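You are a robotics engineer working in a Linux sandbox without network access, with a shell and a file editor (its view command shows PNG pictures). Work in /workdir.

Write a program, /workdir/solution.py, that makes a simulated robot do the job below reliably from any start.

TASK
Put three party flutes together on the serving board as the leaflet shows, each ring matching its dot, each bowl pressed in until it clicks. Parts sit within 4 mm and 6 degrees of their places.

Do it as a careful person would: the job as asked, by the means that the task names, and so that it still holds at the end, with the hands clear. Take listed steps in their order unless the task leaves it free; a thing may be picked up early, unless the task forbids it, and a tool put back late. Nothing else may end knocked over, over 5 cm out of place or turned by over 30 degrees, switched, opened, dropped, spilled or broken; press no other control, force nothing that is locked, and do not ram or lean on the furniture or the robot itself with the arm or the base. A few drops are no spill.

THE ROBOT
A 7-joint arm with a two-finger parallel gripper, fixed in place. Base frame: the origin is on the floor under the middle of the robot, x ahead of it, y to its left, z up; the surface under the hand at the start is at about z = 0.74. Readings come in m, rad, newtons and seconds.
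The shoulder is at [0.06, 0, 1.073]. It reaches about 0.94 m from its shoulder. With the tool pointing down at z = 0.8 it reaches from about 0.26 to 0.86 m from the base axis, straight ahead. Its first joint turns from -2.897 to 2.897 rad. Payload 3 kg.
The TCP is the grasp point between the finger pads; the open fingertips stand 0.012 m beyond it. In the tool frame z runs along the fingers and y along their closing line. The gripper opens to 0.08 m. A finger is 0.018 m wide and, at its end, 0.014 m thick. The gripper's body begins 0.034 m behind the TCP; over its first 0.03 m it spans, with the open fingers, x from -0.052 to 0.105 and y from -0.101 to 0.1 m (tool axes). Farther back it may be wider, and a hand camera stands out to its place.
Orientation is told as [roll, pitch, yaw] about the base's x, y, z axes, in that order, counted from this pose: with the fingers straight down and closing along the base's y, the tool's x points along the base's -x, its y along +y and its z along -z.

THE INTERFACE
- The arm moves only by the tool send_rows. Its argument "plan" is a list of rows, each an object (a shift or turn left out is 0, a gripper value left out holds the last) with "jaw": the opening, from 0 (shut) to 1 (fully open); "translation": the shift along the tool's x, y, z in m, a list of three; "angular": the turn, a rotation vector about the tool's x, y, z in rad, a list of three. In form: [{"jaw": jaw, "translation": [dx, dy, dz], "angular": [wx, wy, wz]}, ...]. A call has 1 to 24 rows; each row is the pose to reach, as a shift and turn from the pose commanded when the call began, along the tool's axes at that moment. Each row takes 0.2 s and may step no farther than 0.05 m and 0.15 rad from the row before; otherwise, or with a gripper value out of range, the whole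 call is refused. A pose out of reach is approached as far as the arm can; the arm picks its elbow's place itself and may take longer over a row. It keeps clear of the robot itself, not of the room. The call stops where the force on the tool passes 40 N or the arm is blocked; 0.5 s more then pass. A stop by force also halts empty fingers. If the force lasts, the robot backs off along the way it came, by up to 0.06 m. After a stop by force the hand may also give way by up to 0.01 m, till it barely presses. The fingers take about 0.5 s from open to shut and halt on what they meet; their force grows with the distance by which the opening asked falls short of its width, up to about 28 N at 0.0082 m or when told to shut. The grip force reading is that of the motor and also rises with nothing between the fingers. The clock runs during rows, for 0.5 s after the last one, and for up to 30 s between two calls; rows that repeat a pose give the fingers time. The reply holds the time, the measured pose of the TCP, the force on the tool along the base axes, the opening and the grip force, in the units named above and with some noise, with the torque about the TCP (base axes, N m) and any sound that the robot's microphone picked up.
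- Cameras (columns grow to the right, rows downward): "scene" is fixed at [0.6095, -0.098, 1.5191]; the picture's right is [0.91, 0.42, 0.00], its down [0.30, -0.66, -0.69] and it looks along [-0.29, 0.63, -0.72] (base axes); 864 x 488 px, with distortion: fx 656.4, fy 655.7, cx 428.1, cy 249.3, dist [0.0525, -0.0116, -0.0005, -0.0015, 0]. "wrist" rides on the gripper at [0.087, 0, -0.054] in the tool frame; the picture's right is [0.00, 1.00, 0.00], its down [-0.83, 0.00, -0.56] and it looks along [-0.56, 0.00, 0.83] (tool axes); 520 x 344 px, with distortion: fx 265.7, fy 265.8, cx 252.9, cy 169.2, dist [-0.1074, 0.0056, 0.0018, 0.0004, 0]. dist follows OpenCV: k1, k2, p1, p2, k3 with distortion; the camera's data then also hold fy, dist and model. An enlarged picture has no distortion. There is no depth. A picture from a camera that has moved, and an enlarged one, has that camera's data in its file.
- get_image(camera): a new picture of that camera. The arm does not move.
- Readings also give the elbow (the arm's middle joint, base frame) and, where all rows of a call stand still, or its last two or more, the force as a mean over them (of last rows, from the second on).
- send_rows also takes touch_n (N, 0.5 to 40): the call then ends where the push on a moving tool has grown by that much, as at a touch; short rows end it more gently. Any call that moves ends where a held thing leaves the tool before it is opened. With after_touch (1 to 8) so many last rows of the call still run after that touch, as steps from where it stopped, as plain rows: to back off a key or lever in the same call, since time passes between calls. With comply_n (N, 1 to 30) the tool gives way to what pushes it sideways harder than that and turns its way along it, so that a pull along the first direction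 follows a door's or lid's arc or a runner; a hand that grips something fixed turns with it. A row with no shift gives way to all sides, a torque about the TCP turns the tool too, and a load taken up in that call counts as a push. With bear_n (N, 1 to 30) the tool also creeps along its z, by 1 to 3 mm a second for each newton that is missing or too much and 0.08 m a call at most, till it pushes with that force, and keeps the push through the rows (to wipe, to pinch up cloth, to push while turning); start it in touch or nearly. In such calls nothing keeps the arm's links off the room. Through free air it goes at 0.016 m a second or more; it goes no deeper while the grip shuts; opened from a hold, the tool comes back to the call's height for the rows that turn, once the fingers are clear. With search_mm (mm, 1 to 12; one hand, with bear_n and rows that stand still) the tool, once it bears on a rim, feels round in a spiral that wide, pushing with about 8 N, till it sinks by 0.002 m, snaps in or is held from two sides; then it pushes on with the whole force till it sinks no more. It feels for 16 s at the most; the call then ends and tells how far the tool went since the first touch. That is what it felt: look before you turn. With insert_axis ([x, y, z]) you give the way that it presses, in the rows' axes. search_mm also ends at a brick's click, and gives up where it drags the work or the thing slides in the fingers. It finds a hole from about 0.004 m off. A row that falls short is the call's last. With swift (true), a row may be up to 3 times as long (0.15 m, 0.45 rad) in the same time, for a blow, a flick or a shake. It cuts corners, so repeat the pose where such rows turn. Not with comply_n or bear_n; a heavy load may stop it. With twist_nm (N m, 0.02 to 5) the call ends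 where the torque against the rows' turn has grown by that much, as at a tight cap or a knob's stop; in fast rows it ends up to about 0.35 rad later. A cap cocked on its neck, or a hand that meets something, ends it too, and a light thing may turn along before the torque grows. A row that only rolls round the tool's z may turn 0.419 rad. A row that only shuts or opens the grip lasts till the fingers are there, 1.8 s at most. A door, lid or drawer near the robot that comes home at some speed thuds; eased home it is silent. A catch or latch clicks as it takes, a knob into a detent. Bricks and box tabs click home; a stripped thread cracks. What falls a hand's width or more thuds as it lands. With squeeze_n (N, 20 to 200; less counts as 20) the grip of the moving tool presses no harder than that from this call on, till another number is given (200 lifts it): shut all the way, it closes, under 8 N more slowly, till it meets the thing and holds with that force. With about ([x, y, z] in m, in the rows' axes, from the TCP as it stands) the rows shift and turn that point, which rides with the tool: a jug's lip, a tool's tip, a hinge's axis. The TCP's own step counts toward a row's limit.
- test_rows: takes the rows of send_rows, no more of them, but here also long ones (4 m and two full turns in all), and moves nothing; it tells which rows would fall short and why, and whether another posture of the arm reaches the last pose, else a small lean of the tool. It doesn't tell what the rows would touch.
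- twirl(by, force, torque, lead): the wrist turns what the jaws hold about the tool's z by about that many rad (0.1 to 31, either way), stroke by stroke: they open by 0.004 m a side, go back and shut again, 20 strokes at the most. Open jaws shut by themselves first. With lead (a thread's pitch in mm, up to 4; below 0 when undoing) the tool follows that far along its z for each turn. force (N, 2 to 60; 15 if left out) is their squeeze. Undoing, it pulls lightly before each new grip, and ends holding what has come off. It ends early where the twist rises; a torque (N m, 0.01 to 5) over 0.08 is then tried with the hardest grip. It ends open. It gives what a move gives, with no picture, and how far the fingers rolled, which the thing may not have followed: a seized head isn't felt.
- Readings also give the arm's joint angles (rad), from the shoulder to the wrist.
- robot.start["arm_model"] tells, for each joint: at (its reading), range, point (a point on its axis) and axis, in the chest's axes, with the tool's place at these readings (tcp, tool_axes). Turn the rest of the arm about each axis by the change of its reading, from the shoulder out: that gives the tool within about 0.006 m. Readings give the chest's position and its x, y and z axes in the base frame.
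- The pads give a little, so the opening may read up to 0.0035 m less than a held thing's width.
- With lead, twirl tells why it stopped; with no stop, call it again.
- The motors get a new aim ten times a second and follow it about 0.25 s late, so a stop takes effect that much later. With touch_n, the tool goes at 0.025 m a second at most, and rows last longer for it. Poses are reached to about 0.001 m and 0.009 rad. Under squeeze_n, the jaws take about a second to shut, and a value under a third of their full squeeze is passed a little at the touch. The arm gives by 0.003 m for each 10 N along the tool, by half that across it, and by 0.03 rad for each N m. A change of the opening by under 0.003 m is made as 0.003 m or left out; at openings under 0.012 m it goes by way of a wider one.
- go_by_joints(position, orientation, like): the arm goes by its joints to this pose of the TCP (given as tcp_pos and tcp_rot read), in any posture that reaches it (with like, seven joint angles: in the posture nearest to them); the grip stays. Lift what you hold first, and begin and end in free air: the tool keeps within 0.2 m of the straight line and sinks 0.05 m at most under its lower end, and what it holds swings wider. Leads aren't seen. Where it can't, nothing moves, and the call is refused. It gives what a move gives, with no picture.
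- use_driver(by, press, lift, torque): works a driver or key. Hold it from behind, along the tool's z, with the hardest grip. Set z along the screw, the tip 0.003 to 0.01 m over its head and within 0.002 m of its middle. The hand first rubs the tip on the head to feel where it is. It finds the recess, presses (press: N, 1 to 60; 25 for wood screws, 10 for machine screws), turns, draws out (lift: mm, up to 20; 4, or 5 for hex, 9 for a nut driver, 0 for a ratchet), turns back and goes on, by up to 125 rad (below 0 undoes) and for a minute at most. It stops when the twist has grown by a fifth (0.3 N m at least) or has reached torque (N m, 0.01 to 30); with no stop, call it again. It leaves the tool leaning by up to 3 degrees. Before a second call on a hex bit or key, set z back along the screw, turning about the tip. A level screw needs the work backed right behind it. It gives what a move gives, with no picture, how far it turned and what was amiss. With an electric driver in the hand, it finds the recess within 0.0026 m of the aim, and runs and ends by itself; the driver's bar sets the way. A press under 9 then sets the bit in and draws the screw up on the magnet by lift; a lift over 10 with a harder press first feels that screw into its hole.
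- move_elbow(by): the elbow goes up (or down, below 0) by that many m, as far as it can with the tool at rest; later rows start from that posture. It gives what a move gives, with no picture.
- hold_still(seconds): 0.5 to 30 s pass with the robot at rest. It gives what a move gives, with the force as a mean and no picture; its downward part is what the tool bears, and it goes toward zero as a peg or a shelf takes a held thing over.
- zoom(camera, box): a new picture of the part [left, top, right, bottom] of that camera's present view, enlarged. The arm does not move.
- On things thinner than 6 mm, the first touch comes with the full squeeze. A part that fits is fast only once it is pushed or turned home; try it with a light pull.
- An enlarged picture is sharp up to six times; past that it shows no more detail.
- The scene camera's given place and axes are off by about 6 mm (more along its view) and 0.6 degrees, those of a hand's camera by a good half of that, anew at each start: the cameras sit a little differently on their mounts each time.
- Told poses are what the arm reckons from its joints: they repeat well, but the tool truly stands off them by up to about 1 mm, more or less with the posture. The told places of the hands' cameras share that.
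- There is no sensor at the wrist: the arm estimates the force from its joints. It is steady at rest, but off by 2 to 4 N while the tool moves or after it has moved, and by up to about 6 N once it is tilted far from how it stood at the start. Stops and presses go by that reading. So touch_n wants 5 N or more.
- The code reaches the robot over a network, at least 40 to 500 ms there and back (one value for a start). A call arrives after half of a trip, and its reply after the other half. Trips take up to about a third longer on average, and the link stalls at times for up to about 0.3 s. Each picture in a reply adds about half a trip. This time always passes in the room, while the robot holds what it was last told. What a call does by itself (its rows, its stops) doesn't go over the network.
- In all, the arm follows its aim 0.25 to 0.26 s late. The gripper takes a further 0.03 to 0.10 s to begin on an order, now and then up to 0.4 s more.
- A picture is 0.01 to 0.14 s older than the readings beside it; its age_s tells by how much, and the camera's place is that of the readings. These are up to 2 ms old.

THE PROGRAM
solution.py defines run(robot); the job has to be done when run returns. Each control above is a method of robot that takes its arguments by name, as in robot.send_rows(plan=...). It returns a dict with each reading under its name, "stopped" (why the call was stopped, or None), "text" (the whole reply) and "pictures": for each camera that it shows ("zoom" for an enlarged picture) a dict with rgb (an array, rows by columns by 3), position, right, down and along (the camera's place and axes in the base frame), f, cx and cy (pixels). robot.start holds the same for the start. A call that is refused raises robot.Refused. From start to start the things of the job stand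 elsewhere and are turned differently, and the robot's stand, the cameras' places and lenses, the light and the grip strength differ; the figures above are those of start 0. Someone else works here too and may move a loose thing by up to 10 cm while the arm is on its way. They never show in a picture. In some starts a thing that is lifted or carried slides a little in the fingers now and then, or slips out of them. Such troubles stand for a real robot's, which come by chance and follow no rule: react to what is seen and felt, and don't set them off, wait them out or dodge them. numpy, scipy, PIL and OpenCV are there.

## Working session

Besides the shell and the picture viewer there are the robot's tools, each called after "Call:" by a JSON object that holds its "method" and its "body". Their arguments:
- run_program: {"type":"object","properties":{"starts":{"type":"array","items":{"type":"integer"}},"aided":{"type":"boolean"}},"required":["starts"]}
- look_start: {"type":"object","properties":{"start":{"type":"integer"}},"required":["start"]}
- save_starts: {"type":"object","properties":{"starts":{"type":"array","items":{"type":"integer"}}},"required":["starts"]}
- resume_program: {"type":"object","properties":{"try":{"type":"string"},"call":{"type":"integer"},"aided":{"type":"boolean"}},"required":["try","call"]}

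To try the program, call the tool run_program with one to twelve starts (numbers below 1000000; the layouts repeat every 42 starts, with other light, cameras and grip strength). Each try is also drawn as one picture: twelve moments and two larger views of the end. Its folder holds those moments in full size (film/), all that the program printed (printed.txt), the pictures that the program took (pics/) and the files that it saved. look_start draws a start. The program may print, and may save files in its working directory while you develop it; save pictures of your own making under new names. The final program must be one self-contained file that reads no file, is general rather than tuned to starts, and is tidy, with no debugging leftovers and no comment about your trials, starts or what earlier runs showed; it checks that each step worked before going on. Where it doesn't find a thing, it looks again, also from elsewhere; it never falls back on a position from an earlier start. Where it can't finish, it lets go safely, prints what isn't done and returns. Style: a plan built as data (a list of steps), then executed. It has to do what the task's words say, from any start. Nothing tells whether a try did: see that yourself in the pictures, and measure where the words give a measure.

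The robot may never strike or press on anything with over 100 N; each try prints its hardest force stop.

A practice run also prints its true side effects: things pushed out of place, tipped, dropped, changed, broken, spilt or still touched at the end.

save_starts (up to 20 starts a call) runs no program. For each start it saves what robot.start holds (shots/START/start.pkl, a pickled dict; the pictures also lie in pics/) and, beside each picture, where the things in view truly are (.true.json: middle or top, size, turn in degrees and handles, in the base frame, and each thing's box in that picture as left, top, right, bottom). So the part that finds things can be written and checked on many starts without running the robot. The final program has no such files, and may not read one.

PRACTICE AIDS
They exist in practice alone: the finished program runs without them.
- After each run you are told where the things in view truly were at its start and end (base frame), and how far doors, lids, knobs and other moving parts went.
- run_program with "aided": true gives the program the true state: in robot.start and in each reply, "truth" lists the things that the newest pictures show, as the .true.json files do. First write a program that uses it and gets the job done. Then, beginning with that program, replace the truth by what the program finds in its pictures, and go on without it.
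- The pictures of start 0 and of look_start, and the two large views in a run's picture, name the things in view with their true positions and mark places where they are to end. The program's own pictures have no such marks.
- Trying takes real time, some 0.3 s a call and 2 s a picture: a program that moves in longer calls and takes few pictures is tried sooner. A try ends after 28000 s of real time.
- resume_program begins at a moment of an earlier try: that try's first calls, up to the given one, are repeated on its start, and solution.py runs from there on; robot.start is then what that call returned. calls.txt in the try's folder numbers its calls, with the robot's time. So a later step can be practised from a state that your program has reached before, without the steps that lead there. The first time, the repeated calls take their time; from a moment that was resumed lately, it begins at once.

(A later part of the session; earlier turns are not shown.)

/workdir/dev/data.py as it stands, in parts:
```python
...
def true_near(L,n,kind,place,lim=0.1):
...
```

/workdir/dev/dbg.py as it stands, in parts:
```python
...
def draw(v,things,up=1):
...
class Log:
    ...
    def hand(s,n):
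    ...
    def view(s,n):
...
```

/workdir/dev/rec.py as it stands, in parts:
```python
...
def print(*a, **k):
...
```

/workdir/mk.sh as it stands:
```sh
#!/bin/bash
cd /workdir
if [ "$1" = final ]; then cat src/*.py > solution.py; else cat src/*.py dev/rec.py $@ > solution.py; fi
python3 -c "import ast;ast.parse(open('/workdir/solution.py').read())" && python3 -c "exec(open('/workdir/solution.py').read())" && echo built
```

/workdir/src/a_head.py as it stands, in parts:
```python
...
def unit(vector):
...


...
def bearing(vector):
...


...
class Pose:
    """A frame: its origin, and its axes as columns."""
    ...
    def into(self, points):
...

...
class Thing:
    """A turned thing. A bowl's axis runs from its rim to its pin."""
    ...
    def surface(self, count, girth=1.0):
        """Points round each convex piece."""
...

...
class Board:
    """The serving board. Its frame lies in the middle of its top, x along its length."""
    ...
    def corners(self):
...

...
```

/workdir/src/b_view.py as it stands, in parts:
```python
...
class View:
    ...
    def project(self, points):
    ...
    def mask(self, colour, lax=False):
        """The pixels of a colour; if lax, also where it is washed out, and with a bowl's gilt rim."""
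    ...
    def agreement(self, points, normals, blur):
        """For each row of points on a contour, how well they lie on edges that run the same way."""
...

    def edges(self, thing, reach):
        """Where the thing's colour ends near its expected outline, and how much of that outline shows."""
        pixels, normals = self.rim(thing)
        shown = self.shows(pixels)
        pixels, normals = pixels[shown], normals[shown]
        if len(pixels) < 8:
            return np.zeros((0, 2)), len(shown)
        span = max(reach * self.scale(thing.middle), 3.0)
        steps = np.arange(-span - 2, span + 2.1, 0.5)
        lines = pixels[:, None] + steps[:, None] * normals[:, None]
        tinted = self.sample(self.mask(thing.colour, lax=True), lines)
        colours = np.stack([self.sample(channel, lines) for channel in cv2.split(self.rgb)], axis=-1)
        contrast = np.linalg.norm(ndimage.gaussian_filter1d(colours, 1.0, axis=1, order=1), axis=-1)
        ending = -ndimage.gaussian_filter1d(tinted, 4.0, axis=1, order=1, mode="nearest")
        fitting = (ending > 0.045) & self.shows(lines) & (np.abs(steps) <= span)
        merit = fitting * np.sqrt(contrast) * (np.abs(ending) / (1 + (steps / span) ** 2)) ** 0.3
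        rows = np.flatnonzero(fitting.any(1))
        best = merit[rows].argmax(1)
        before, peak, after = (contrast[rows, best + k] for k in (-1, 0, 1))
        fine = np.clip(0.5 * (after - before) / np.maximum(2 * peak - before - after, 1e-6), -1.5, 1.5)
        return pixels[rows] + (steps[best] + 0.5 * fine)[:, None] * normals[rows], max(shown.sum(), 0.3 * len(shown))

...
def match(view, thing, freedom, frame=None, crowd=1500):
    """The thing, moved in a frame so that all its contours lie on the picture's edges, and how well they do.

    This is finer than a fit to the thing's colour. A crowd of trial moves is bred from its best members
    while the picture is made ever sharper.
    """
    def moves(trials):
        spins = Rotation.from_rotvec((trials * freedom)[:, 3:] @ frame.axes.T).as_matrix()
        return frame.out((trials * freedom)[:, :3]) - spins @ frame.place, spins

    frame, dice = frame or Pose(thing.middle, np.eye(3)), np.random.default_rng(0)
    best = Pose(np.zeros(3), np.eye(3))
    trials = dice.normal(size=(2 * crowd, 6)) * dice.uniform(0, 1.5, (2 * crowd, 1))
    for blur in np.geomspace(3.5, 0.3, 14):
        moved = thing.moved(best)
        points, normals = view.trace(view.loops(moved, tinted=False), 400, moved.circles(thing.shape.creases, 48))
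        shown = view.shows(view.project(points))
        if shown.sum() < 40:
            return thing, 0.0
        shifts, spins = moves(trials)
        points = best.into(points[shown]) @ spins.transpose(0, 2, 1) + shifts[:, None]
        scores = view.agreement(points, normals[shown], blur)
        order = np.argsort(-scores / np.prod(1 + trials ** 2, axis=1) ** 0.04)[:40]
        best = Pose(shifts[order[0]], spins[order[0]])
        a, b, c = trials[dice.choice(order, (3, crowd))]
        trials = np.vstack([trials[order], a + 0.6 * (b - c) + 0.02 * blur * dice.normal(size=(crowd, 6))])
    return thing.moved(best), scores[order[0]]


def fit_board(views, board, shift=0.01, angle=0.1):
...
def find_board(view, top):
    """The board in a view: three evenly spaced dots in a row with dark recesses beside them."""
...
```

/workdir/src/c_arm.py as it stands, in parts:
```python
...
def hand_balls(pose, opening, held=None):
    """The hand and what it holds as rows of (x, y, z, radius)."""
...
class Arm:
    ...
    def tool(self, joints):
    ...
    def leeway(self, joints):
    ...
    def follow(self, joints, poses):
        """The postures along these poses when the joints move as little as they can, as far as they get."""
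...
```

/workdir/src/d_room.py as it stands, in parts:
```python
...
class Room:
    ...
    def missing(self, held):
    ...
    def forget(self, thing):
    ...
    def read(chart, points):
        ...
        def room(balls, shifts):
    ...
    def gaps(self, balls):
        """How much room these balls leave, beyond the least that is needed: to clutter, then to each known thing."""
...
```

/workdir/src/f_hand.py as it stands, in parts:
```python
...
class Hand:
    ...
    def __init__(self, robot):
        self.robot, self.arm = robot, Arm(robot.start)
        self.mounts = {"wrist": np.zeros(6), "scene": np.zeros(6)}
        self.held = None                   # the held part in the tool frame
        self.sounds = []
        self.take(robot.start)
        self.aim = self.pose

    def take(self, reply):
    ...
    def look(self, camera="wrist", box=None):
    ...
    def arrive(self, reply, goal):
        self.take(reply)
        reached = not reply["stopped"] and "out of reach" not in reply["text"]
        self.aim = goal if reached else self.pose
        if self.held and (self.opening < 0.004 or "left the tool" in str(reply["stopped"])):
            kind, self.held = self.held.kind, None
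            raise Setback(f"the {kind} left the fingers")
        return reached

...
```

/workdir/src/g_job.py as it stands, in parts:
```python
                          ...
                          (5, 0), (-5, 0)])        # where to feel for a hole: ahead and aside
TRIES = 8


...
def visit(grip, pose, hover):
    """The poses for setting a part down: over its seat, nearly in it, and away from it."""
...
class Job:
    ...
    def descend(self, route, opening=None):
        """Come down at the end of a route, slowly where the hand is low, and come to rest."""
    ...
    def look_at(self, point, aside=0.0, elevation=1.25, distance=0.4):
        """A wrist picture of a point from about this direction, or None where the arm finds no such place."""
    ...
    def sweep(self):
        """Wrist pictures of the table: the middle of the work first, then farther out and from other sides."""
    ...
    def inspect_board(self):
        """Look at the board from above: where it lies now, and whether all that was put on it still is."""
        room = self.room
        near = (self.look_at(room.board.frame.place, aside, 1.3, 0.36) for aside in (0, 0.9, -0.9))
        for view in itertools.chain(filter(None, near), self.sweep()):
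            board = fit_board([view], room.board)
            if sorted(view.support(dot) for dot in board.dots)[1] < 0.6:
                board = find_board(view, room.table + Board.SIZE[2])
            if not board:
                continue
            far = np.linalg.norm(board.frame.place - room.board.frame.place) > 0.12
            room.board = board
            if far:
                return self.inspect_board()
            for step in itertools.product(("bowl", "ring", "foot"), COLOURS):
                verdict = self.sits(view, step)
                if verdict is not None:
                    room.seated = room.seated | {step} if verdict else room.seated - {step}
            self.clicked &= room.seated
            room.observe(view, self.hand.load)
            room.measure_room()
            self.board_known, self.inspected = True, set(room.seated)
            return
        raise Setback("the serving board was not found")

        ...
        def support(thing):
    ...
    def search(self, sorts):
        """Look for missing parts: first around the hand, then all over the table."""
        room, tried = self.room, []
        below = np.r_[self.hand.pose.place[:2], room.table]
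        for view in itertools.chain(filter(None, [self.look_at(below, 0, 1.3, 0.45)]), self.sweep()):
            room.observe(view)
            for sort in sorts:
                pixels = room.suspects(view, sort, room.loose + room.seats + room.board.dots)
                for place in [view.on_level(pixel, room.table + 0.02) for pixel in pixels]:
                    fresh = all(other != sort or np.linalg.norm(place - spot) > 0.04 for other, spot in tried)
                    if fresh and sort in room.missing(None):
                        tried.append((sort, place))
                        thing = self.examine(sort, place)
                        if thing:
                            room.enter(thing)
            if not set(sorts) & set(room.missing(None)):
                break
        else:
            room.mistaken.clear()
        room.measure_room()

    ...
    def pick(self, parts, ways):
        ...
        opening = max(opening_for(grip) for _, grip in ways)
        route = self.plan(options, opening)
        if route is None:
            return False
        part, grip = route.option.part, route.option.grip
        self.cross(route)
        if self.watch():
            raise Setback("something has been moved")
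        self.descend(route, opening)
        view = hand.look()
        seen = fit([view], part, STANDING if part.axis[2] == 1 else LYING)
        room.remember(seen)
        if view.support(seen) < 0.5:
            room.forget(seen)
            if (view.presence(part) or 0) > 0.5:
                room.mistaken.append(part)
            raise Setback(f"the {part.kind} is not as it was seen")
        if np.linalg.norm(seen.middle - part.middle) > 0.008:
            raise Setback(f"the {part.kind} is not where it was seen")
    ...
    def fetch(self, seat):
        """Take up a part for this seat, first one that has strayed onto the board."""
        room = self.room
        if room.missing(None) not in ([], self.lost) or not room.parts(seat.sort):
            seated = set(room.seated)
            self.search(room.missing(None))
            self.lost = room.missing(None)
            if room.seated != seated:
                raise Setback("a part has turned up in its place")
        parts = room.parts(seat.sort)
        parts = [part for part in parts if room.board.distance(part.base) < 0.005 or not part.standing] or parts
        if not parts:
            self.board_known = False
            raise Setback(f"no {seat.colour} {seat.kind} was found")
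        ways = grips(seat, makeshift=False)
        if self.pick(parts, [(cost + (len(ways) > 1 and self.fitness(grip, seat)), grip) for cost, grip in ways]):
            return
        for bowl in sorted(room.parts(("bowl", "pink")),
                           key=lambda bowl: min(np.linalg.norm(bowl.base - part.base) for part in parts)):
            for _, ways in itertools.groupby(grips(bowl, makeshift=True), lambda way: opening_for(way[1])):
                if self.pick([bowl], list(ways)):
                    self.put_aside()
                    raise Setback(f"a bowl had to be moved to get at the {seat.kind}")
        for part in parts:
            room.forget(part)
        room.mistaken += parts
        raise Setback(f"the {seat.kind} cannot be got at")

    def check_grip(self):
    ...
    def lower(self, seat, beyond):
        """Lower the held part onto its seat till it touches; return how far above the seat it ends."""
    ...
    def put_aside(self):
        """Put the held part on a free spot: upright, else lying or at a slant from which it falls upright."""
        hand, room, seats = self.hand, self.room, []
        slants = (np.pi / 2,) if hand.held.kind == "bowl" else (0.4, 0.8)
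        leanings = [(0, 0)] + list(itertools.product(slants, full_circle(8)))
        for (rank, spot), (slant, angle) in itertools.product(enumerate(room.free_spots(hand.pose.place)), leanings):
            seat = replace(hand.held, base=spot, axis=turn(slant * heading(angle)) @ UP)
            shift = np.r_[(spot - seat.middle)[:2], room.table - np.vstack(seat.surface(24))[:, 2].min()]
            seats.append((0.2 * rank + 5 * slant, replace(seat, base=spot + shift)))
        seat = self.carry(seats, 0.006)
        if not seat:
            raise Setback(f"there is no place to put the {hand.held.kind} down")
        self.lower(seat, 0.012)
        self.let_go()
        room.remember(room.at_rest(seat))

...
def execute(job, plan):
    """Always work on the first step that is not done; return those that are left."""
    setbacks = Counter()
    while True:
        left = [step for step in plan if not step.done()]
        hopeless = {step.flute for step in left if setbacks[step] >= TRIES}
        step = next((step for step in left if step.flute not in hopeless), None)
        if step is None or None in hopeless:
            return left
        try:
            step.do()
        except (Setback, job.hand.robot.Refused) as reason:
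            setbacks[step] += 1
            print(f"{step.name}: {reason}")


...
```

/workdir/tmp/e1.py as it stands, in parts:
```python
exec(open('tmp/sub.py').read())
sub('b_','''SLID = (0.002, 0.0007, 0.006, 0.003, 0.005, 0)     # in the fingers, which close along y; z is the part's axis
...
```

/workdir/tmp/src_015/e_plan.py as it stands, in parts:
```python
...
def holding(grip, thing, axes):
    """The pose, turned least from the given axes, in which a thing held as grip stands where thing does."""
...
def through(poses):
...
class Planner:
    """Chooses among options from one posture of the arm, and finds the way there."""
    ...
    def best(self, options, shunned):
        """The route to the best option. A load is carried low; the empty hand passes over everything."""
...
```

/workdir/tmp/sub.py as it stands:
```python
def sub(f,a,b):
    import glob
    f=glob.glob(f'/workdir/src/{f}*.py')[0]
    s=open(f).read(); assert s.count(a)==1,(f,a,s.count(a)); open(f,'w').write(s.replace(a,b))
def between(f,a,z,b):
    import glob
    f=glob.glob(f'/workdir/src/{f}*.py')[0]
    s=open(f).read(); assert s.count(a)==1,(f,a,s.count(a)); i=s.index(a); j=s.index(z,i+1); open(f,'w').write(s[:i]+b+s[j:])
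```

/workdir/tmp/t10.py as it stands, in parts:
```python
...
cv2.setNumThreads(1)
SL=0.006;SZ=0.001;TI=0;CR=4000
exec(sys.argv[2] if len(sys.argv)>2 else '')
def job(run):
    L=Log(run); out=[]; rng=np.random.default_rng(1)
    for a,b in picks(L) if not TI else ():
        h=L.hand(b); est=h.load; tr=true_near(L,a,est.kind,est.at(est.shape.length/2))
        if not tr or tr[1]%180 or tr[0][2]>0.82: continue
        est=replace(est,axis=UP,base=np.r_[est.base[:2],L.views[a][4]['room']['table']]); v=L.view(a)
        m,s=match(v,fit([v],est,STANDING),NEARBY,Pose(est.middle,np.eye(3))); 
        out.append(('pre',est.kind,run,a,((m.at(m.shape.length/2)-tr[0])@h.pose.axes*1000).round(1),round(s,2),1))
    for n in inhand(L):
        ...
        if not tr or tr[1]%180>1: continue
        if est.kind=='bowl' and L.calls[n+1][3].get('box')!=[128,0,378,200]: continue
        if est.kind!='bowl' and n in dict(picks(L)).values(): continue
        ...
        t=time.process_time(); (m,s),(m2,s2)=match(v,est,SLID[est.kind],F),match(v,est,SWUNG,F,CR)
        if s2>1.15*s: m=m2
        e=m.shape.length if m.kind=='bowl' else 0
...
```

View /workdir/tmp/a.png

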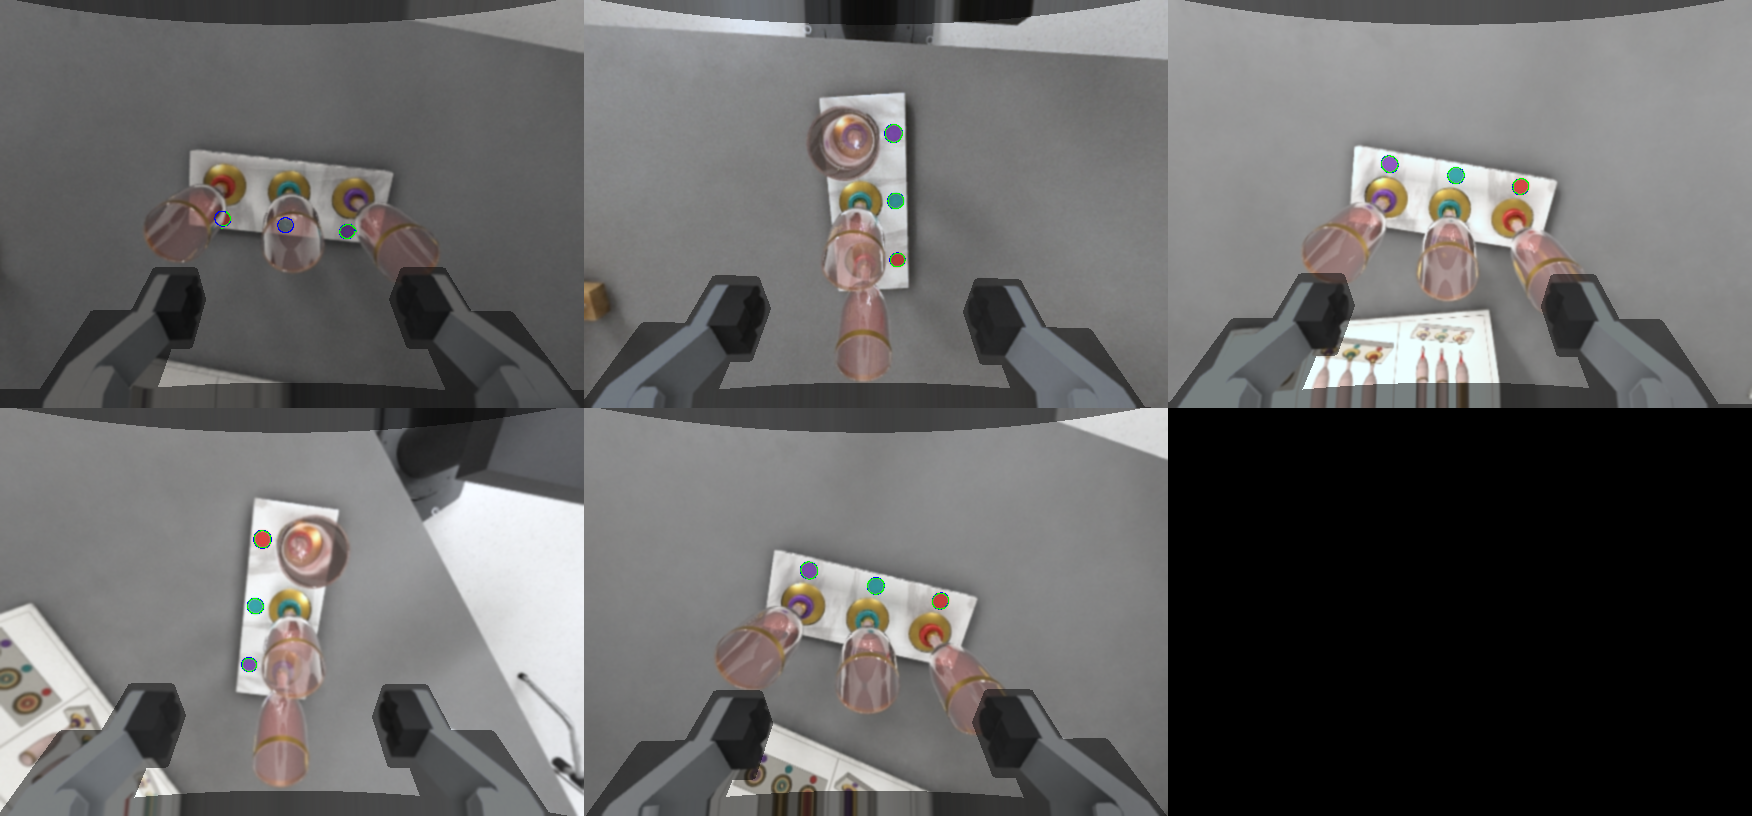

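```bash
cd /workdir && cat > tmp/t14.py <<'E'
exec(open('dev/data.py').read())
L=Log('016_start30'); n=115
h=L.hand(n); r=L.room(n); h.held=Thing('ring','red',np.array([0.0003,0,0.0025]),unit([-0.431,0,-0.902]))
print(L.hand(n).held, h.joints, h.arm.leeway(h.joints), h.opening)
seat=r.board.seat('ring','red')
P=Planner(h.arm,r,h.joints,h.opening+0.016,h.held)
pose=holding(h.held,seat,h.pose.axes); V=visit(h.held,pose,0.029)
steps=through([h.arm.tool(h.joints)]+V); path=h.arm.follow(h.joints,steps); print(len(steps),len(path)); print(P.gaps(path))
for p in V: print(r.gaps(hand_balls(p,P.opening)))
print([ (t.kind,t.colour) for t in r.loose+r.seats])
for m in (108,109,110,113,114,115):
    print(m,L.calls[m][2],L.calls[m][4].get('tcp_pos'),true_near(L,m,'ring',np.array(L.calls[109 if m<111 else 114][4]['tcp_pos'])))
cv2.imwrite('tmp/a.png',draw(L.view(n),[h.load],2))
E
python3 tmp/t14.py
```

```text
Thing(kind='ring', colour='red', base=array([0.0064, 0.    , 0.0154]), axis=array([-0.4323,  0.    , -0.9017])) [-0.473  0.326  0.311  2.386  0.218  0.824 -2.684] [2.3893 1.4019 2.5513 0.6509 2.6443 0.974  0.9637] 0.0299
5 5
[ 0.1911  0.0067  0.382  -0.0097  0.0769  0.0226  0.1105  0.0722  0.1184  0.1196 -0.0036  0.0418  0.1752]
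[0.2094 0.0477 0.6337 0.0287 0.0953 0.0354 0.131  0.0851 0.1328 0.1266 0.0115 0.0429]
[ 0.2094  0.0067  0.6545 -0.0097  0.0929  0.0354  0.1301  0.0722  0.1188  0.1196 -0.0036  0.0571]
[0.1911 0.0608 0.6238 0.0418 0.0769 0.0244 0.1105 0.0793 0.1187 0.1536 0.0279 0.071 ]
[('bowl', 'pink'), ('bowl', 'pink'), ('bowl', 'pink'), ('ring', 'teal'), ('ring', 'purple'), ('foot', 'gold'), ('foot', 'gold'), ('foot', 'gold')]
108 send_rows [0.6535, -0.0023, 0.7554] (array([ 0.654, -0.003,  0.745]), 0)
109 send_rows [0.6534, -0.0026, 0.7557] (array([ 0.653, -0.004,  0.746]), 0)
110 send_rows [0.6523, -0.0045, 0.7854] (array([ 0.652, -0.006,  0.775]), 0)
113 get_image None (array([ 0.482, -0.029,  0.806]), 0)
114 send_rows [0.4832, -0.0297, 0.8165] (array([ 0.482, -0.029,  0.806]), 0)
115 get_image None (array([ 0.482, -0.029,  0.806]), 0)
```

View /workdir/tmp/a.png

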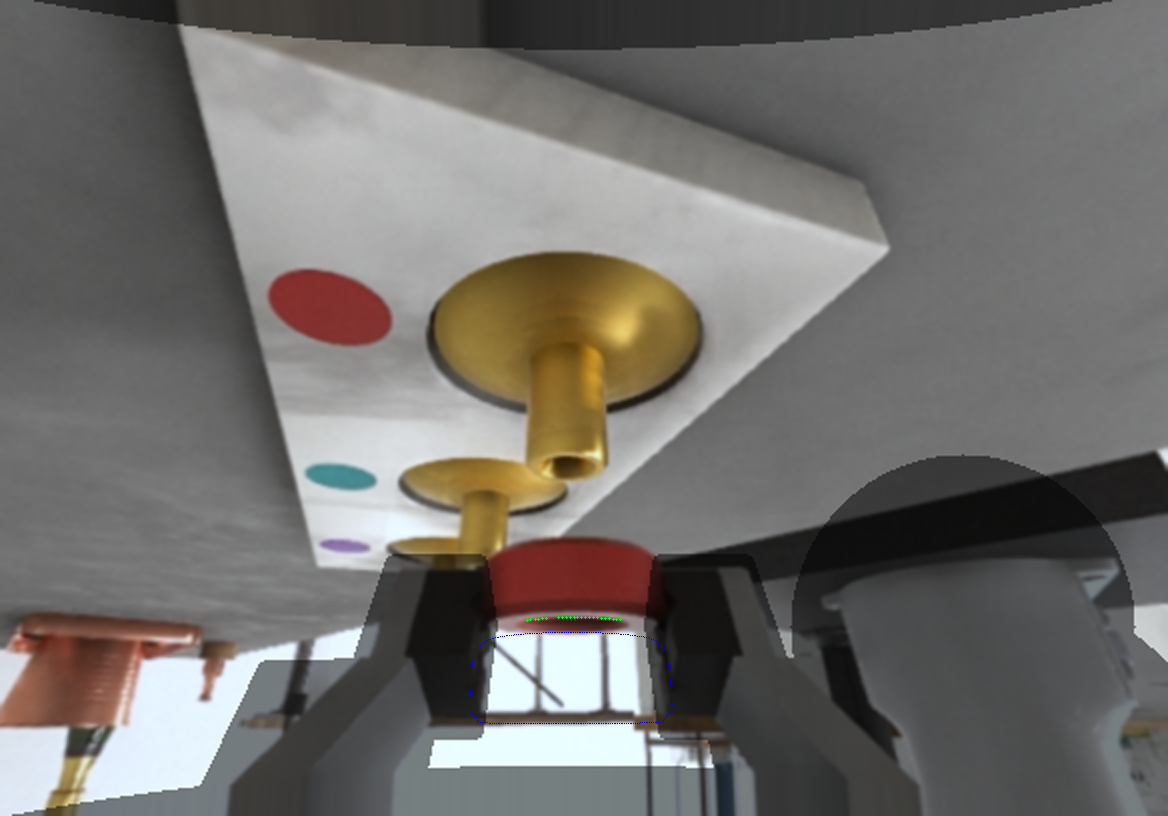

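```bash
cd /workdir && cat > tmp/t15.py <<'E'
exec(open('dev/data.py').read())
run,a,b,kind=sys.argv[1],int(sys.argv[2]),int(sys.argv[3]),sys.argv[4]
L=Log(run)
for m in range(a,b):
    c=L.calls[m]
    print(m,c[2],c[3],c[4].get('clock'),c[4].get('tcp_pos'),c[4].get('grip_width'),[(x['centre'],x['tilt']) for x in c[4].get('truth') or [] if kind in x['name']])
E
python3 tmp/t15.py 016_start3 160 176 teal; python3 tmp/t15.py 016_start7 74 88 foot; python3 tmp/inh.py 016_start3 016_start7 016_start9 016_start27 016_start33 2>&1 | cut -c1-150 | head -70
```

```text
160 send_rows {} 243.8 [0.5116, 0.024, 0.8347] 0.0457 [([0.71, 0.029, 0.745], 0)]
161 get_image {'camera': 'wrist'} None None None [([0.71, 0.029, 0.745], 0)]
162 send_rows {} 247.0 [0.5124, 0.0237, 0.964] 0.0457 [([0.71, 0.029, 0.745], 0)]
163 send_rows {} 249.5 [0.7132, 0.0303, 0.9604] 0.0798 [([0.71, 0.029, 0.745], 0)]
164 get_image {'camera': 'scene'} None None None [([0.71, 0.029, 0.745], 0)]
165 get_image {'camera': 'wrist'} None None None [([0.71, 0.029, 0.745], 0)]
166 send_rows {} 252.4 [0.7134, 0.0301, 0.8332] 0.0498 [([0.71, 0.029, 0.745], 0)]
167 send_rows {'touch_n': 14} 254.2 [0.7127, 0.03, 0.808] 0.0498 [([0.71, 0.029, 0.745], 0)]
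168 get_image {'camera': 'wrist'} None None None [([0.71, 0.029, 0.745], 0)]
169 send_rows {'touch_n': 14} 257.8 [0.711, 0.0272, 0.7551] 0.0498 [([0.748, -0.027, 0.745], 0)]
170 send_rows {'touch_n': 14} 258.7 [0.7095, 0.0281, 0.754] 0.0498 [([0.748, -0.027, 0.745], 0)]
171 send_rows {'touch_n': 14} 259.6 [0.7105, 0.0285, 0.7542] 0.0498 [([0.748, -0.027, 0.745], 0)]
172 send_rows {} 261.0 [0.7104, 0.0284, 0.7541] 0.0 [([0.748, -0.027, 0.745], 0)]
173 send_rows {} 263.3 [0.7104, 0.0286, 0.9613] 0.0 [([0.748, -0.027, 0.745], 0)]
174 send_rows {} 265.8 [0.6554, 0.0264, 1.0941] 0.08 [([0.748, -0.027, 0.745], 0)]
175 send_rows {} 266.9 [0.6557, 0.0265, 1.0936] 0.08 [([0.748, -0.027, 0.745], 0)]
74 send_rows {} 129.1 [0.3703, 0.4325, 0.7775] 0.031 [([0.366, 0.521, 0.768], 0), ([0.371, 0.432, 0.768], 0), ([0.418, 0.676, 0.756], 0)]
75 send_rows {} 130.6 [0.3702, 0.4319, 0.8374] 0.031 [([0.366, 0.521, 0.768], 0), ([0.371, 0.432, 0.768], 0), ([0.418, 0.676, 0.756], 0)]
76 get_image {'camera': 'wrist'} None None None [([0.366, 0.521, 0.768], 0), ([0.371, 0.432, 0.768], 0), ([0.418, 0.676, 0.756], 0)]
77 send_rows {} 134.8 [0.3701, 0.4309, 0.9613] 0.031 [([0.366, 0.521, 0.768], 0), ([0.371, 0.432, 0.768], 0), ([0.418, 0.676, 0.756], 0)]
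78 send_rows {} 137.9 [0.4155, 0.6741, 0.9615] 0.0798 [([0.366, 0.521, 0.768], 0), ([0.371, 0.432, 0.768], 0), ([0.418, 0.676, 0.756], 0)]
79 get_image {'camera': 'scene'} None None None [([0.366, 0.521, 0.768], 0), ([0.371, 0.432, 0.768], 0), ([0.418, 0.676, 0.756], 0)]
80 get_image {'camera': 'wrist'} None None None [([0.366, 0.521, 0.768], 0), ([0.371, 0.432, 0.768], 0), ([0.418, 0.676, 0.756], 0)]
81 send_rows {} 141.4 [0.4164, 0.6745, 0.8193] 0.0398 [([0.366, 0.521, 0.768], 0), ([0.371, 0.432, 0.768], 0), ([0.418, 0.676, 0.756], 0)]
82 get_image {'camera': 'wrist'} None None None [([0.366, 0.521, 0.768], 0), ([0.371, 0.432, 0.768], 0), ([0.418, 0.676, 0.756], 0)]
83 send_rows {'touch_n': 14} 145.4 [0.4174, 0.6758, 0.7672] 0.0398 [([0.366, 0.521, 0.768], 0), ([0.371, 0.432, 0.768], 0), ([0.46, 0.753, 0.756], 0)]
84 send_rows {'touch_n': 14} 146.5 [0.4174, 0.675, 0.765] 0.0398 [([0.366, 0.521, 0.768], 0), ([0.371, 0.432, 0.768], 0), ([0.46, 0.753, 0.756], 0)]
85 send_rows {} 147.8 [0.4171, 0.6752, 0.7649] 0.0 [([0.366, 0.521, 0.768], 0), ([0.371, 0.432, 0.768], 0), ([0.46, 0.753, 0.756], 0)]
86 send_rows {} 150.3 [0.4166, 0.6751, 0.9625] 0.0 [([0.366, 0.521, 0.768], 0), ([0.371, 0.432, 0.768], 0), ([0.46, 0.753, 0.756], 0)]
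87 send_rows {} 153.6 [0.3512, 0.569, 1.0764] 0.08 [([0.366, 0.521, 0.768], 0), ([0.371, 0.432, 0.768], 0), ([0.46, 0.753, 0.756], 0)]
== 016_start3
46 foot est [0.2 0.  9.2] true [-0.5 -0.   8.9] 0 err [0.7 0.  0.3] z [ 0.  0. -1.] x [ 0.38 -0.92  0.  ]
70 foot est [-0.   0.   8.9] true [-0.2 -0.1  9. ] 0 err [ 0.2  0.1 -0.1] z [ 0.  0. -1.] x [-0.87  0.5   0.  ]
101 foot est [-2.   0.   8.8] true [-2.1 -0.1  8.8] 0 err [ 0.1  0.1 -0. ] z [-0.25 -0.   -0.97] x [-0.97 -0.    0.25]
154 ring est [-2.3 -0.  10.3] true [-2.1 -0.1 10.4] 0 err [-0.1  0.1 -0.1] z [-0.24 -0.06 -0.97] x [-0.94 -0.25  0.25]
190 bowl est [-0.3 -0.  64.5] true [-1.7  0.5 63.8] 180 err [ 1.3 -0.5  0.7] z [-0.01 -0.01 -1.  ] x [-0.38 -0.92  0.01]
217 ring est [ 5.   0.  10.7] true None None err None z [-0.35  0.27 -0.9 ] x [ 0.71 -0.55 -0.44]
241 ring est [-4.2  0.  10.2] true None None err None z [-0.42  0.24 -0.88] x [-0.76  0.44  0.48]
277 bowl est [19.   0.   2.3] true [20.5 -0.1  3.5] 0 err [-1.5  0.1 -1.1] z [-0.71  0.71 -0.  ] x [ 0.  0. -1.]
322 bowl est [19.   0.   2.2] true [18.7  0.1  2.8] 0 err [ 0.3 -0.1 -0.6] z [ 0.38 -0.92  0.  ] x [ 0. -0. -1.]
349 bowl est [19.   0.   1.8] true [19.  -0.1  2.7] 0 err [ 0.   0.1 -0.9] z [ 0.13  0.99 -0.  ] x [-0. -0. -1.]
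== 016_start7
42 foot est [ 0.1 -0.   9.5] true [ 0.1  0.6 10. ] 0 err [-0.1 -0.6 -0.5] z [-0. -0. -1.] x [ 0.87  0.5  -0.  ]
65 foot est [-0.   0.  10.8] true [ 0.2 -0.7 11.3] 0 err [-0.2  0.7 -0.5] z [-0. -0. -1.] x [ 0.5  -0.87  0.  ]
110 foot est [2.9 0.  8.3] true [ 3.7 -0.3  6.4] 0 err [-0.8  0.3  1.8] z [-0.17  0.41 -0.9 ] x [ 0.35 -0.83 -0.44]
137 ring est [1.3 0.  9.4] true [ 1.1 -0.5  9.4] 0 err [ 0.3  0.5 -0. ] z [-0.15  0.2  -0.97] x [ 0.59 -0.77 -0.25]
160 bowl est [ 0.1 -0.  64. ] true [-1.2 -0.7 64.2] 180 err [ 1.3  0.7 -0.2] z [-0.  0. -1.] x [-0.99 -0.13  0.  ]
185 ring est [ 1.4  0.  10.6] true [ 1.1  0.  10.6] 0 err [ 0.3 -0.   0.1] z [-0.15  0.19 -0.97] x [ 0.59 -0.77 -0.25]
211 ring est [0.1 0.  8.5] true [-0.1 -0.4  8.2] 0 err [0.2 0.4 0.3] z [ 0. -0. -1.] x [-0.25 -0.97  0.  ]
245 bowl est [19.  -0.   1.9] true [19.2  0.1  1.8] 0 err [-0.2 -0.1  0.1] z [-0.97  0.26  0.  ] x [-0.  0. -1.]
287 bowl est [18.7  0.   2. ] true [19.2 -1.1  3.1] 0 err [-0.5  1.1 -1.1] z [0.92 0.38 0.  ] x [ 0.  0. -1.]
338 bowl est [19.2  0.   1.9] true [19.6  0.6  2.6] 0 err [-0.4 -0.6 -0.8] z [-0.7   0.71 -0.  ] x [ 0. -0. -1.]
== 016_start9
51 foot est [0.  0.  9.4] true [ 0.5 -0.9 10. ] 0 err [-0.5  0.9 -0.6] z [ 0.01  0.01 -1.  ] x [-0.61 -0.8  -0.01]
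76 foot est [-0.1  0.   9.3] true None None err None z [ 0.  0. -1.] x [ 0.38 -0.92 -0.  ]
113 foot est [-3.4 -0.   8.6] true None None err None z [ 0.13 -0.47 -0.87] x [ 0.23 -0.84  0.48]
152 ring est [ 0.5 -0.   8.3] true None None err None z [-0. -0. -1.] x [ 0.97 -0.26 -0.  ]
174 ring est [-0.3  0.   8.5] true None None err None z [-0.  0. -1.] x [ 0.97 -0.26 -0.  ]
194 ring est [-0.4  0.   8.7] true None None err None z [-0. -0. -1.] x [ 0.87 -0.5  -0.  ]
217 bowl est [19.2 -0.   2.1] true None None err None z [-0.13  0.99 -0.  ] x [-0. -0. -1.]
252 bowl est [18.9  0.   1.5] true [19.8  0.4  0.7] 0 err [-0.9 -0.4  0.9] z [-0.13  0.99  0.  ] x [-0.  0. -1.]
282 bowl est [19.1 -0.   2.4] true [19.6  0.1  1.7] 0 err [-0.5 -0.1  0.7] z [-0.61  0.79 -0.  ] x [ 0. -0. -1.]
== 016_start27
37 foot est [ 0.3 -0.   9.1] true [ 1.3 -0.3  9. ] 0 err [-1.   0.3  0.1] z [ 0.  0. -1.] x [ 1. -0.  0.]
60 foot est [0.1 0.  8.4] true [0.3 0.4 8.8] 0 err [-0.2 -0.4 -0.4] z [ 0.  0. -1.] x [ 0.26 -0.97 -0.  ]
85 foot est [-2.  -0.   8.9] true [-1.5  0.2  8.8] 0 err [-0.4 -0.2  0.1] z [ 0.06 -0.24 -0.97] x [ 0.25 -0.94  0.25]
120 ring est [ 2.1  0.  10.3] true [ 2.3  0.5 12.8] 2 err [-0.2 -0.5 -2.5] z [-0.25  0.04 -0.97] x [ 0.96 -0.13 -0.25]
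142 ring est [-0.5  0.   8.7] true [1.  1.2 8.5] 0 err [-1.5 -1.2  0.2] z [-0.01  0.   -1.  ] x [ 0.93 -0.38 -0.01]
166 ring est [0.1 0.  8.2] true [1.4 0.3 8.5] 0 err [-1.2 -0.3 -0.3] z [-0.  0. -1.] x [ 0.99 -0.13 -0.  ]
205 bowl est [19.7  0.   1.5] true [19.1  0.7  2.1] 0 err [ 0.6 -0.7 -0.7] z [-0.  1. -0.] x [ 0. -0. -1.]
234 bowl est [19.   0.   1.8] true [18.  -0.   3.8] 0 err [ 1.  0. -2.] z [0. 1. 0.] x [-0.  0. -1.]
262 bowl est [19.3  0.   2. ] true [17.5 -0.2  2.8] 0 err [ 1.8  0.2 -0.8] z [-0.38  0.92 -0.  ] x [ 0. -0. -1.]
== 016_start33
37 foot est [-0.4  0.   9.2] true [ 0.5 -0.7 10. ] 0 err [-1.   0.7 -0.8] z [ 0.   -0.01 -1.  ] x [ 0.92 -0.38  0.  ]
60 foot est [1.4 0.  8.9] true [ 2.1 -0.8  9. ] 0 err [-0.7  0.8 -0.2] z [-0.09  0.22 -0.97] x [ 0.37 -0.9  -0.24]
85 foot est [-1.6  0.   9.6] true [-2.1 -0.4  9.9] 0 err [ 0.5  0.4 -0.2] z [-0.15 -0.19 -0.97] x [-0.59 -0.77  0.24]
113 ring est [0.5 0.  8.5] true [-1.3 -0.6  8.7] 0 err [ 1.8  0.6 -0.2] z [-0. -0. -1.] x [-0.38 -0.92  0.  ]
135 ring est [-0.2  0.   8.2] true [ 0.7 -0.2  7.8] 0 err [-0.9  0.2  0.4] z [ 0.  0. -1.] x [-0.38 -0.93 -0.  ]
158 ring est [-2.6  0.  10. ] true [-2.6 -0.2 10.1] 0 err [ 0.   0.2 -0.1] z [-0.15 -0.2  -0.97] x [-0.59 -0.77  0.25]
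180 bowl est [19.5  0.   2.2] true [18.9 -0.6  0.9] 0 err [0.6 0.6 1.4] z [ 0.61  0.8  -0.  ] x [-0.01  0.   -1.  ]
213 bowl est [18.7 -0.   1.7] true [19.1  0.7  2. ] 0 err [-0.4 -0.7 -0.3] z [ 0.61  0.79 -0.  ] x [-0.  0. -1.]
253 bowl est [19.1  0.   1.6] true [19.1 -0.4  0.4] 0 err [-0.   0.4  1.2] z [ 0.13  0.99 -0.  ] x [-0. -0. -1.]
```

```bash
cd /workdir && cp -r src tmp/src_016 && python3 - <<'E'
exec(open('tmp/sub.py').read())
sub('b_','''    def edges(self, thing, reach):''','''    def tint(self, points, colour):
        """For each row of points, the share of those in view that show a colour."""
        layers = np.dstack([self.mask(colour, lax=True) & ~self.hidden, 1 - self.hidden])
        tinted, shown = cv2.remap(layers, self.project(points).astype(np.float32), None, cv2.INTER_NEAREST).sum(1).T
        return tinted / np.maximum(shown, 1)

    def edges(self, thing, reach):''')
sub('b_','''    best = Pose(np.zeros(3), np.eye(3))
''','''    best, core = Pose(np.zeros(3), np.eye(3)), np.vstack(thing.surface(8, 0.75))
''')
sub('b_','''        points = best.into(points[shown]) @ spins.transpose(0, 2, 1) + shifts[:, None]
        scores = view.agreement(points, normals[shown], blur)
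''','''        contours, cores = (part @ spins.transpose(0, 2, 1) + shifts[:, None] for part in (best.into(points[shown]), core))
        scores = view.agreement(contours, normals[shown], blur) * np.clip(2.5 * view.tint(cores, thing.colour), 0.1, 1)
''')
between('g_','''        near = (self.look_at(room.board.frame.place, aside''','''            for step in itertools.product(("bowl", "ring", "foot")''','''        over_dots = bearing(room.board.frame.axes[:, 1]) - bearing(room.board.frame.place)
        near = (self.look_at(room.board.frame.place, over_dots + aside, 1.3, 0.36) for aside in (0, 1.2, -1.2))
        for view in itertools.chain(filter(None, near), self.sweep()):
            boards = filter(None, [fit_board([view], room.board), find_board(view, room.table + Board.SIZE[2])])
            board = next((board for board in boards if board.colours == room.board.colours
                          and np.median([view.support(dot) for dot in board.dots]) > 0.6), None)
            if not board:
                continue
            moved = np.linalg.norm(board.corners() - room.board.corners(), axis=1).max()
            room.board = board if moved > 0.003 else room.board
            if moved > 0.12:
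                return self.inspect_board()
''')
sub('g_','''        """Look at the board from above: where it lies now, and whether all that was put on it still is."""''',
'''        """Look at the board from over its dots: where it lies now, and whether all that was put on it still is."""''')
sub('g_','''                    if fresh and sort in room.missing(None):''','''                    if fresh and sort in room.missing(None) and room.read(room.to_clutter, place[None]) > -0.01:''')
sub('g_','''        self.descend(route, opening)
        view = hand.look()
        seen = fit''','''        room.forget(part)
        self.descend(route, opening)
        view = hand.look()
        seen = fit''')
sub('g_','''        slants = (np.pi / 2,) if hand.held.kind == "bowl" else (0.4, 0.8)
''','''        slants, drop = ((np.pi / 2,), 0.0) if hand.held.kind == "bowl" else ((0.4, 0.8), 0.01)
''')
sub('g_','''room.table - np.vstack(seat.surface(24))[:, 2].min()]''','''room.table + drop - np.vstack(seat.surface(24))[:, 2].min()]''')
sub('g_','''        self.lower(seat, 0.012)''','''        self.lower(seat, drop + 0.012)''')
sub('f_','''        self.sounds = []
        self.take(robot.start)''','''        self.sounds, self.knocks = [], 0
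        self.take(robot.start)''')
sub('f_','''        self.aim = goal if reached else self.pose
''','''        self.aim = goal if reached else self.pose
        self.knocks += "passed its limit" in str(reply["stopped"])
''')
sub('g_','''        if step is None or None in hopeless:''','''        if step is None or None in hopeless or job.hand.knocks >= MOST_KNOCKS:''')
sub('g_','''TRIES = 8
''','''TRIES, MOST_KNOCKS = 8, 3
''')
E
sed -i "s/^RUNS15=.*/RUNS15=['015_start%d'%s for s in (33,27,19,30,3,11)]+['016_start%d'%s for s in (3,7,9,27,30)]/" dev/data.py
sed -i "s/if s2>1.15\*s: m=m2/if s2>(1.18 if est.kind=='bowl' else 1.4)*s: m=m2/; s/if est.kind=='bowl' and L.calls\[n+1\]/if est.kind=='bowl' and run<'016' and L.calls[n+1]/; s/CR=4000/CR=1500/; s/SZ=0.001/SZ=0.0004/" tmp/t10.py
time OMP_NUM_THREADS=1 python3 tmp/t10.py held
```

```text
('held', 'bowl') 43 mean [-0.44 -0.1  -0.22] std [0.86 0.48 0.71] max [2.6 1.3 2.1] score [2.05 2.66 3.5 ] ratio [0.95  1.02  1.078 1.13 ] (0.945480989,)
     015_start33 -0.7(1.05) -1.4(1.02) -0.9(1.00) -0.9(1.07)
     015_start27 0.4(1.00) 1.4(1.04) 0.4(1.02) 1.4(1.03) -0.3(1.02) 1.0(1.00) -0.1(1.01) -0.0(1.00) 1.0(1.00)
     015_start19 -0.6(1.02) -0.7(1.00) -1.0(1.05)
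     015_start30 -0.9(1.00) -2.6(1.05) -0.7(1.08) -2.1(1.11) -0.3(1.00) -0.1(1.00) -0.7(1.05) -1.2(1.00) -0.7(1.05)
     015_start3 -1.5(0.99) 0.3(1.02)
     015_start11 -1.4(1.12) -0.4(0.95) -0.4(1.06)
     016_start3 -0.3(1.02) 1.0(0.97) -1.4(1.01) 0.4(0.97)
     016_start7 0.1(1.02) -0.2(1.05) -1.3(1.13) 0.1(0.95)
     016_start9 -1.1(0.98) -0.8(1.00)
     016_start27 -1.0(1.08) -0.7(0.98) -0.2(1.02)
     016_start30
('held', 'foot') 31 mean [ 0.2   0.14 -0.54] std [0.14 0.34 0.61] max [0.4 1.1 1.6] score [3.68 5.55 6.67] ratio [1.01 1.17 1.24 1.28] (0.6912763919999998,)
     015_start33 0.2(1.06) 0.1(1.12) 0.3(1.25)
     015_start27 0.4(1.17) 0.4(1.20) 0.0(1.21)
     015_start19 0.1(1.06) 0.4(1.18) 0.1(1.09)
     015_start30 0.3(1.04) 0.3(1.07) 0.2(1.07)
     015_start3 0.2(1.23) 0.3(1.20) 0.3(1.01)
     015_start11 0.0(1.17) 0.4(1.23) 0.2(1.13)
     016_start3 0.2(1.28) 0.3(1.22) 0.1(1.02)
     016_start7 0.2(1.16) 0.2(1.21) 0.1(1.05)
     016_start9 -0.1(1.18)
     016_start27 0.3(1.19) 0.4(1.24) -0.1(1.07)
     016_start30 0.2(1.27) 0.3(1.21) 0.0(1.08)
('held', 'ring') 25 mean [-0.02  0.09  0.05] std [0.11 0.32 0.59] max [0.3 0.7 1.1] score [3.14 4.83 7.24] ratio [0.95 1.02 1.04 1.05] (0.9005920799999991,)
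     015_start33 -0.0(1.01) 0.0(1.03) 0.0(1.01)
     015_start27 -0.1(1.02) 0.0(1.01) -0.1(1.03)
     015_start19 0.1(1.01) -0.1(0.95) 0.0(1.00)
     015_start30 -0.3(1.03) -0.0(1.00) 0.0(1.03)
     015_start3 0.1(1.01) -0.2(1.05) -0.2(1.04)
     015_start11 0.1(1.01) 0.1(1.04) 0.1(1.00)
     016_start3 0.1(1.01)
     016_start7 0.0(1.02) -0.0(1.01) -0.2(1.04)
     016_start9
     016_start27 -0.0(1.02) -0.1(1.02)
     016_start30 0.1(1.04)
('pre', 'bowl') 19 mean [ 0.06 -0.39 -0.51] std [0.55 0.55 1.39] max [0.9 1.6 3.7] score [2.36 2.81 3.27] ratio [1. 1. 1. 1.] ()
('pre', 'foot') 25 mean [8.5  0.42 2.7 ] std [39.68 21.93  9.19] max [80.8 53.5 30.3] score [0.   5.67 6.99] ratio [1. 1. 1. 1.] ()
('pre', 'ring') 23 mean [13.67  4.91  2.17] std [29.8  16.75  6.63] max [86.2 52.5 19.8] score [0.   4.29 5.06] ratio [1. 1. 1. 1.] ()
real	1m3.873s
user	2m1.131s
sys	0m2.859s
```

```bash
cd /workdir && ./mk.sh; rm -f trace.txt
```

```text
built
```

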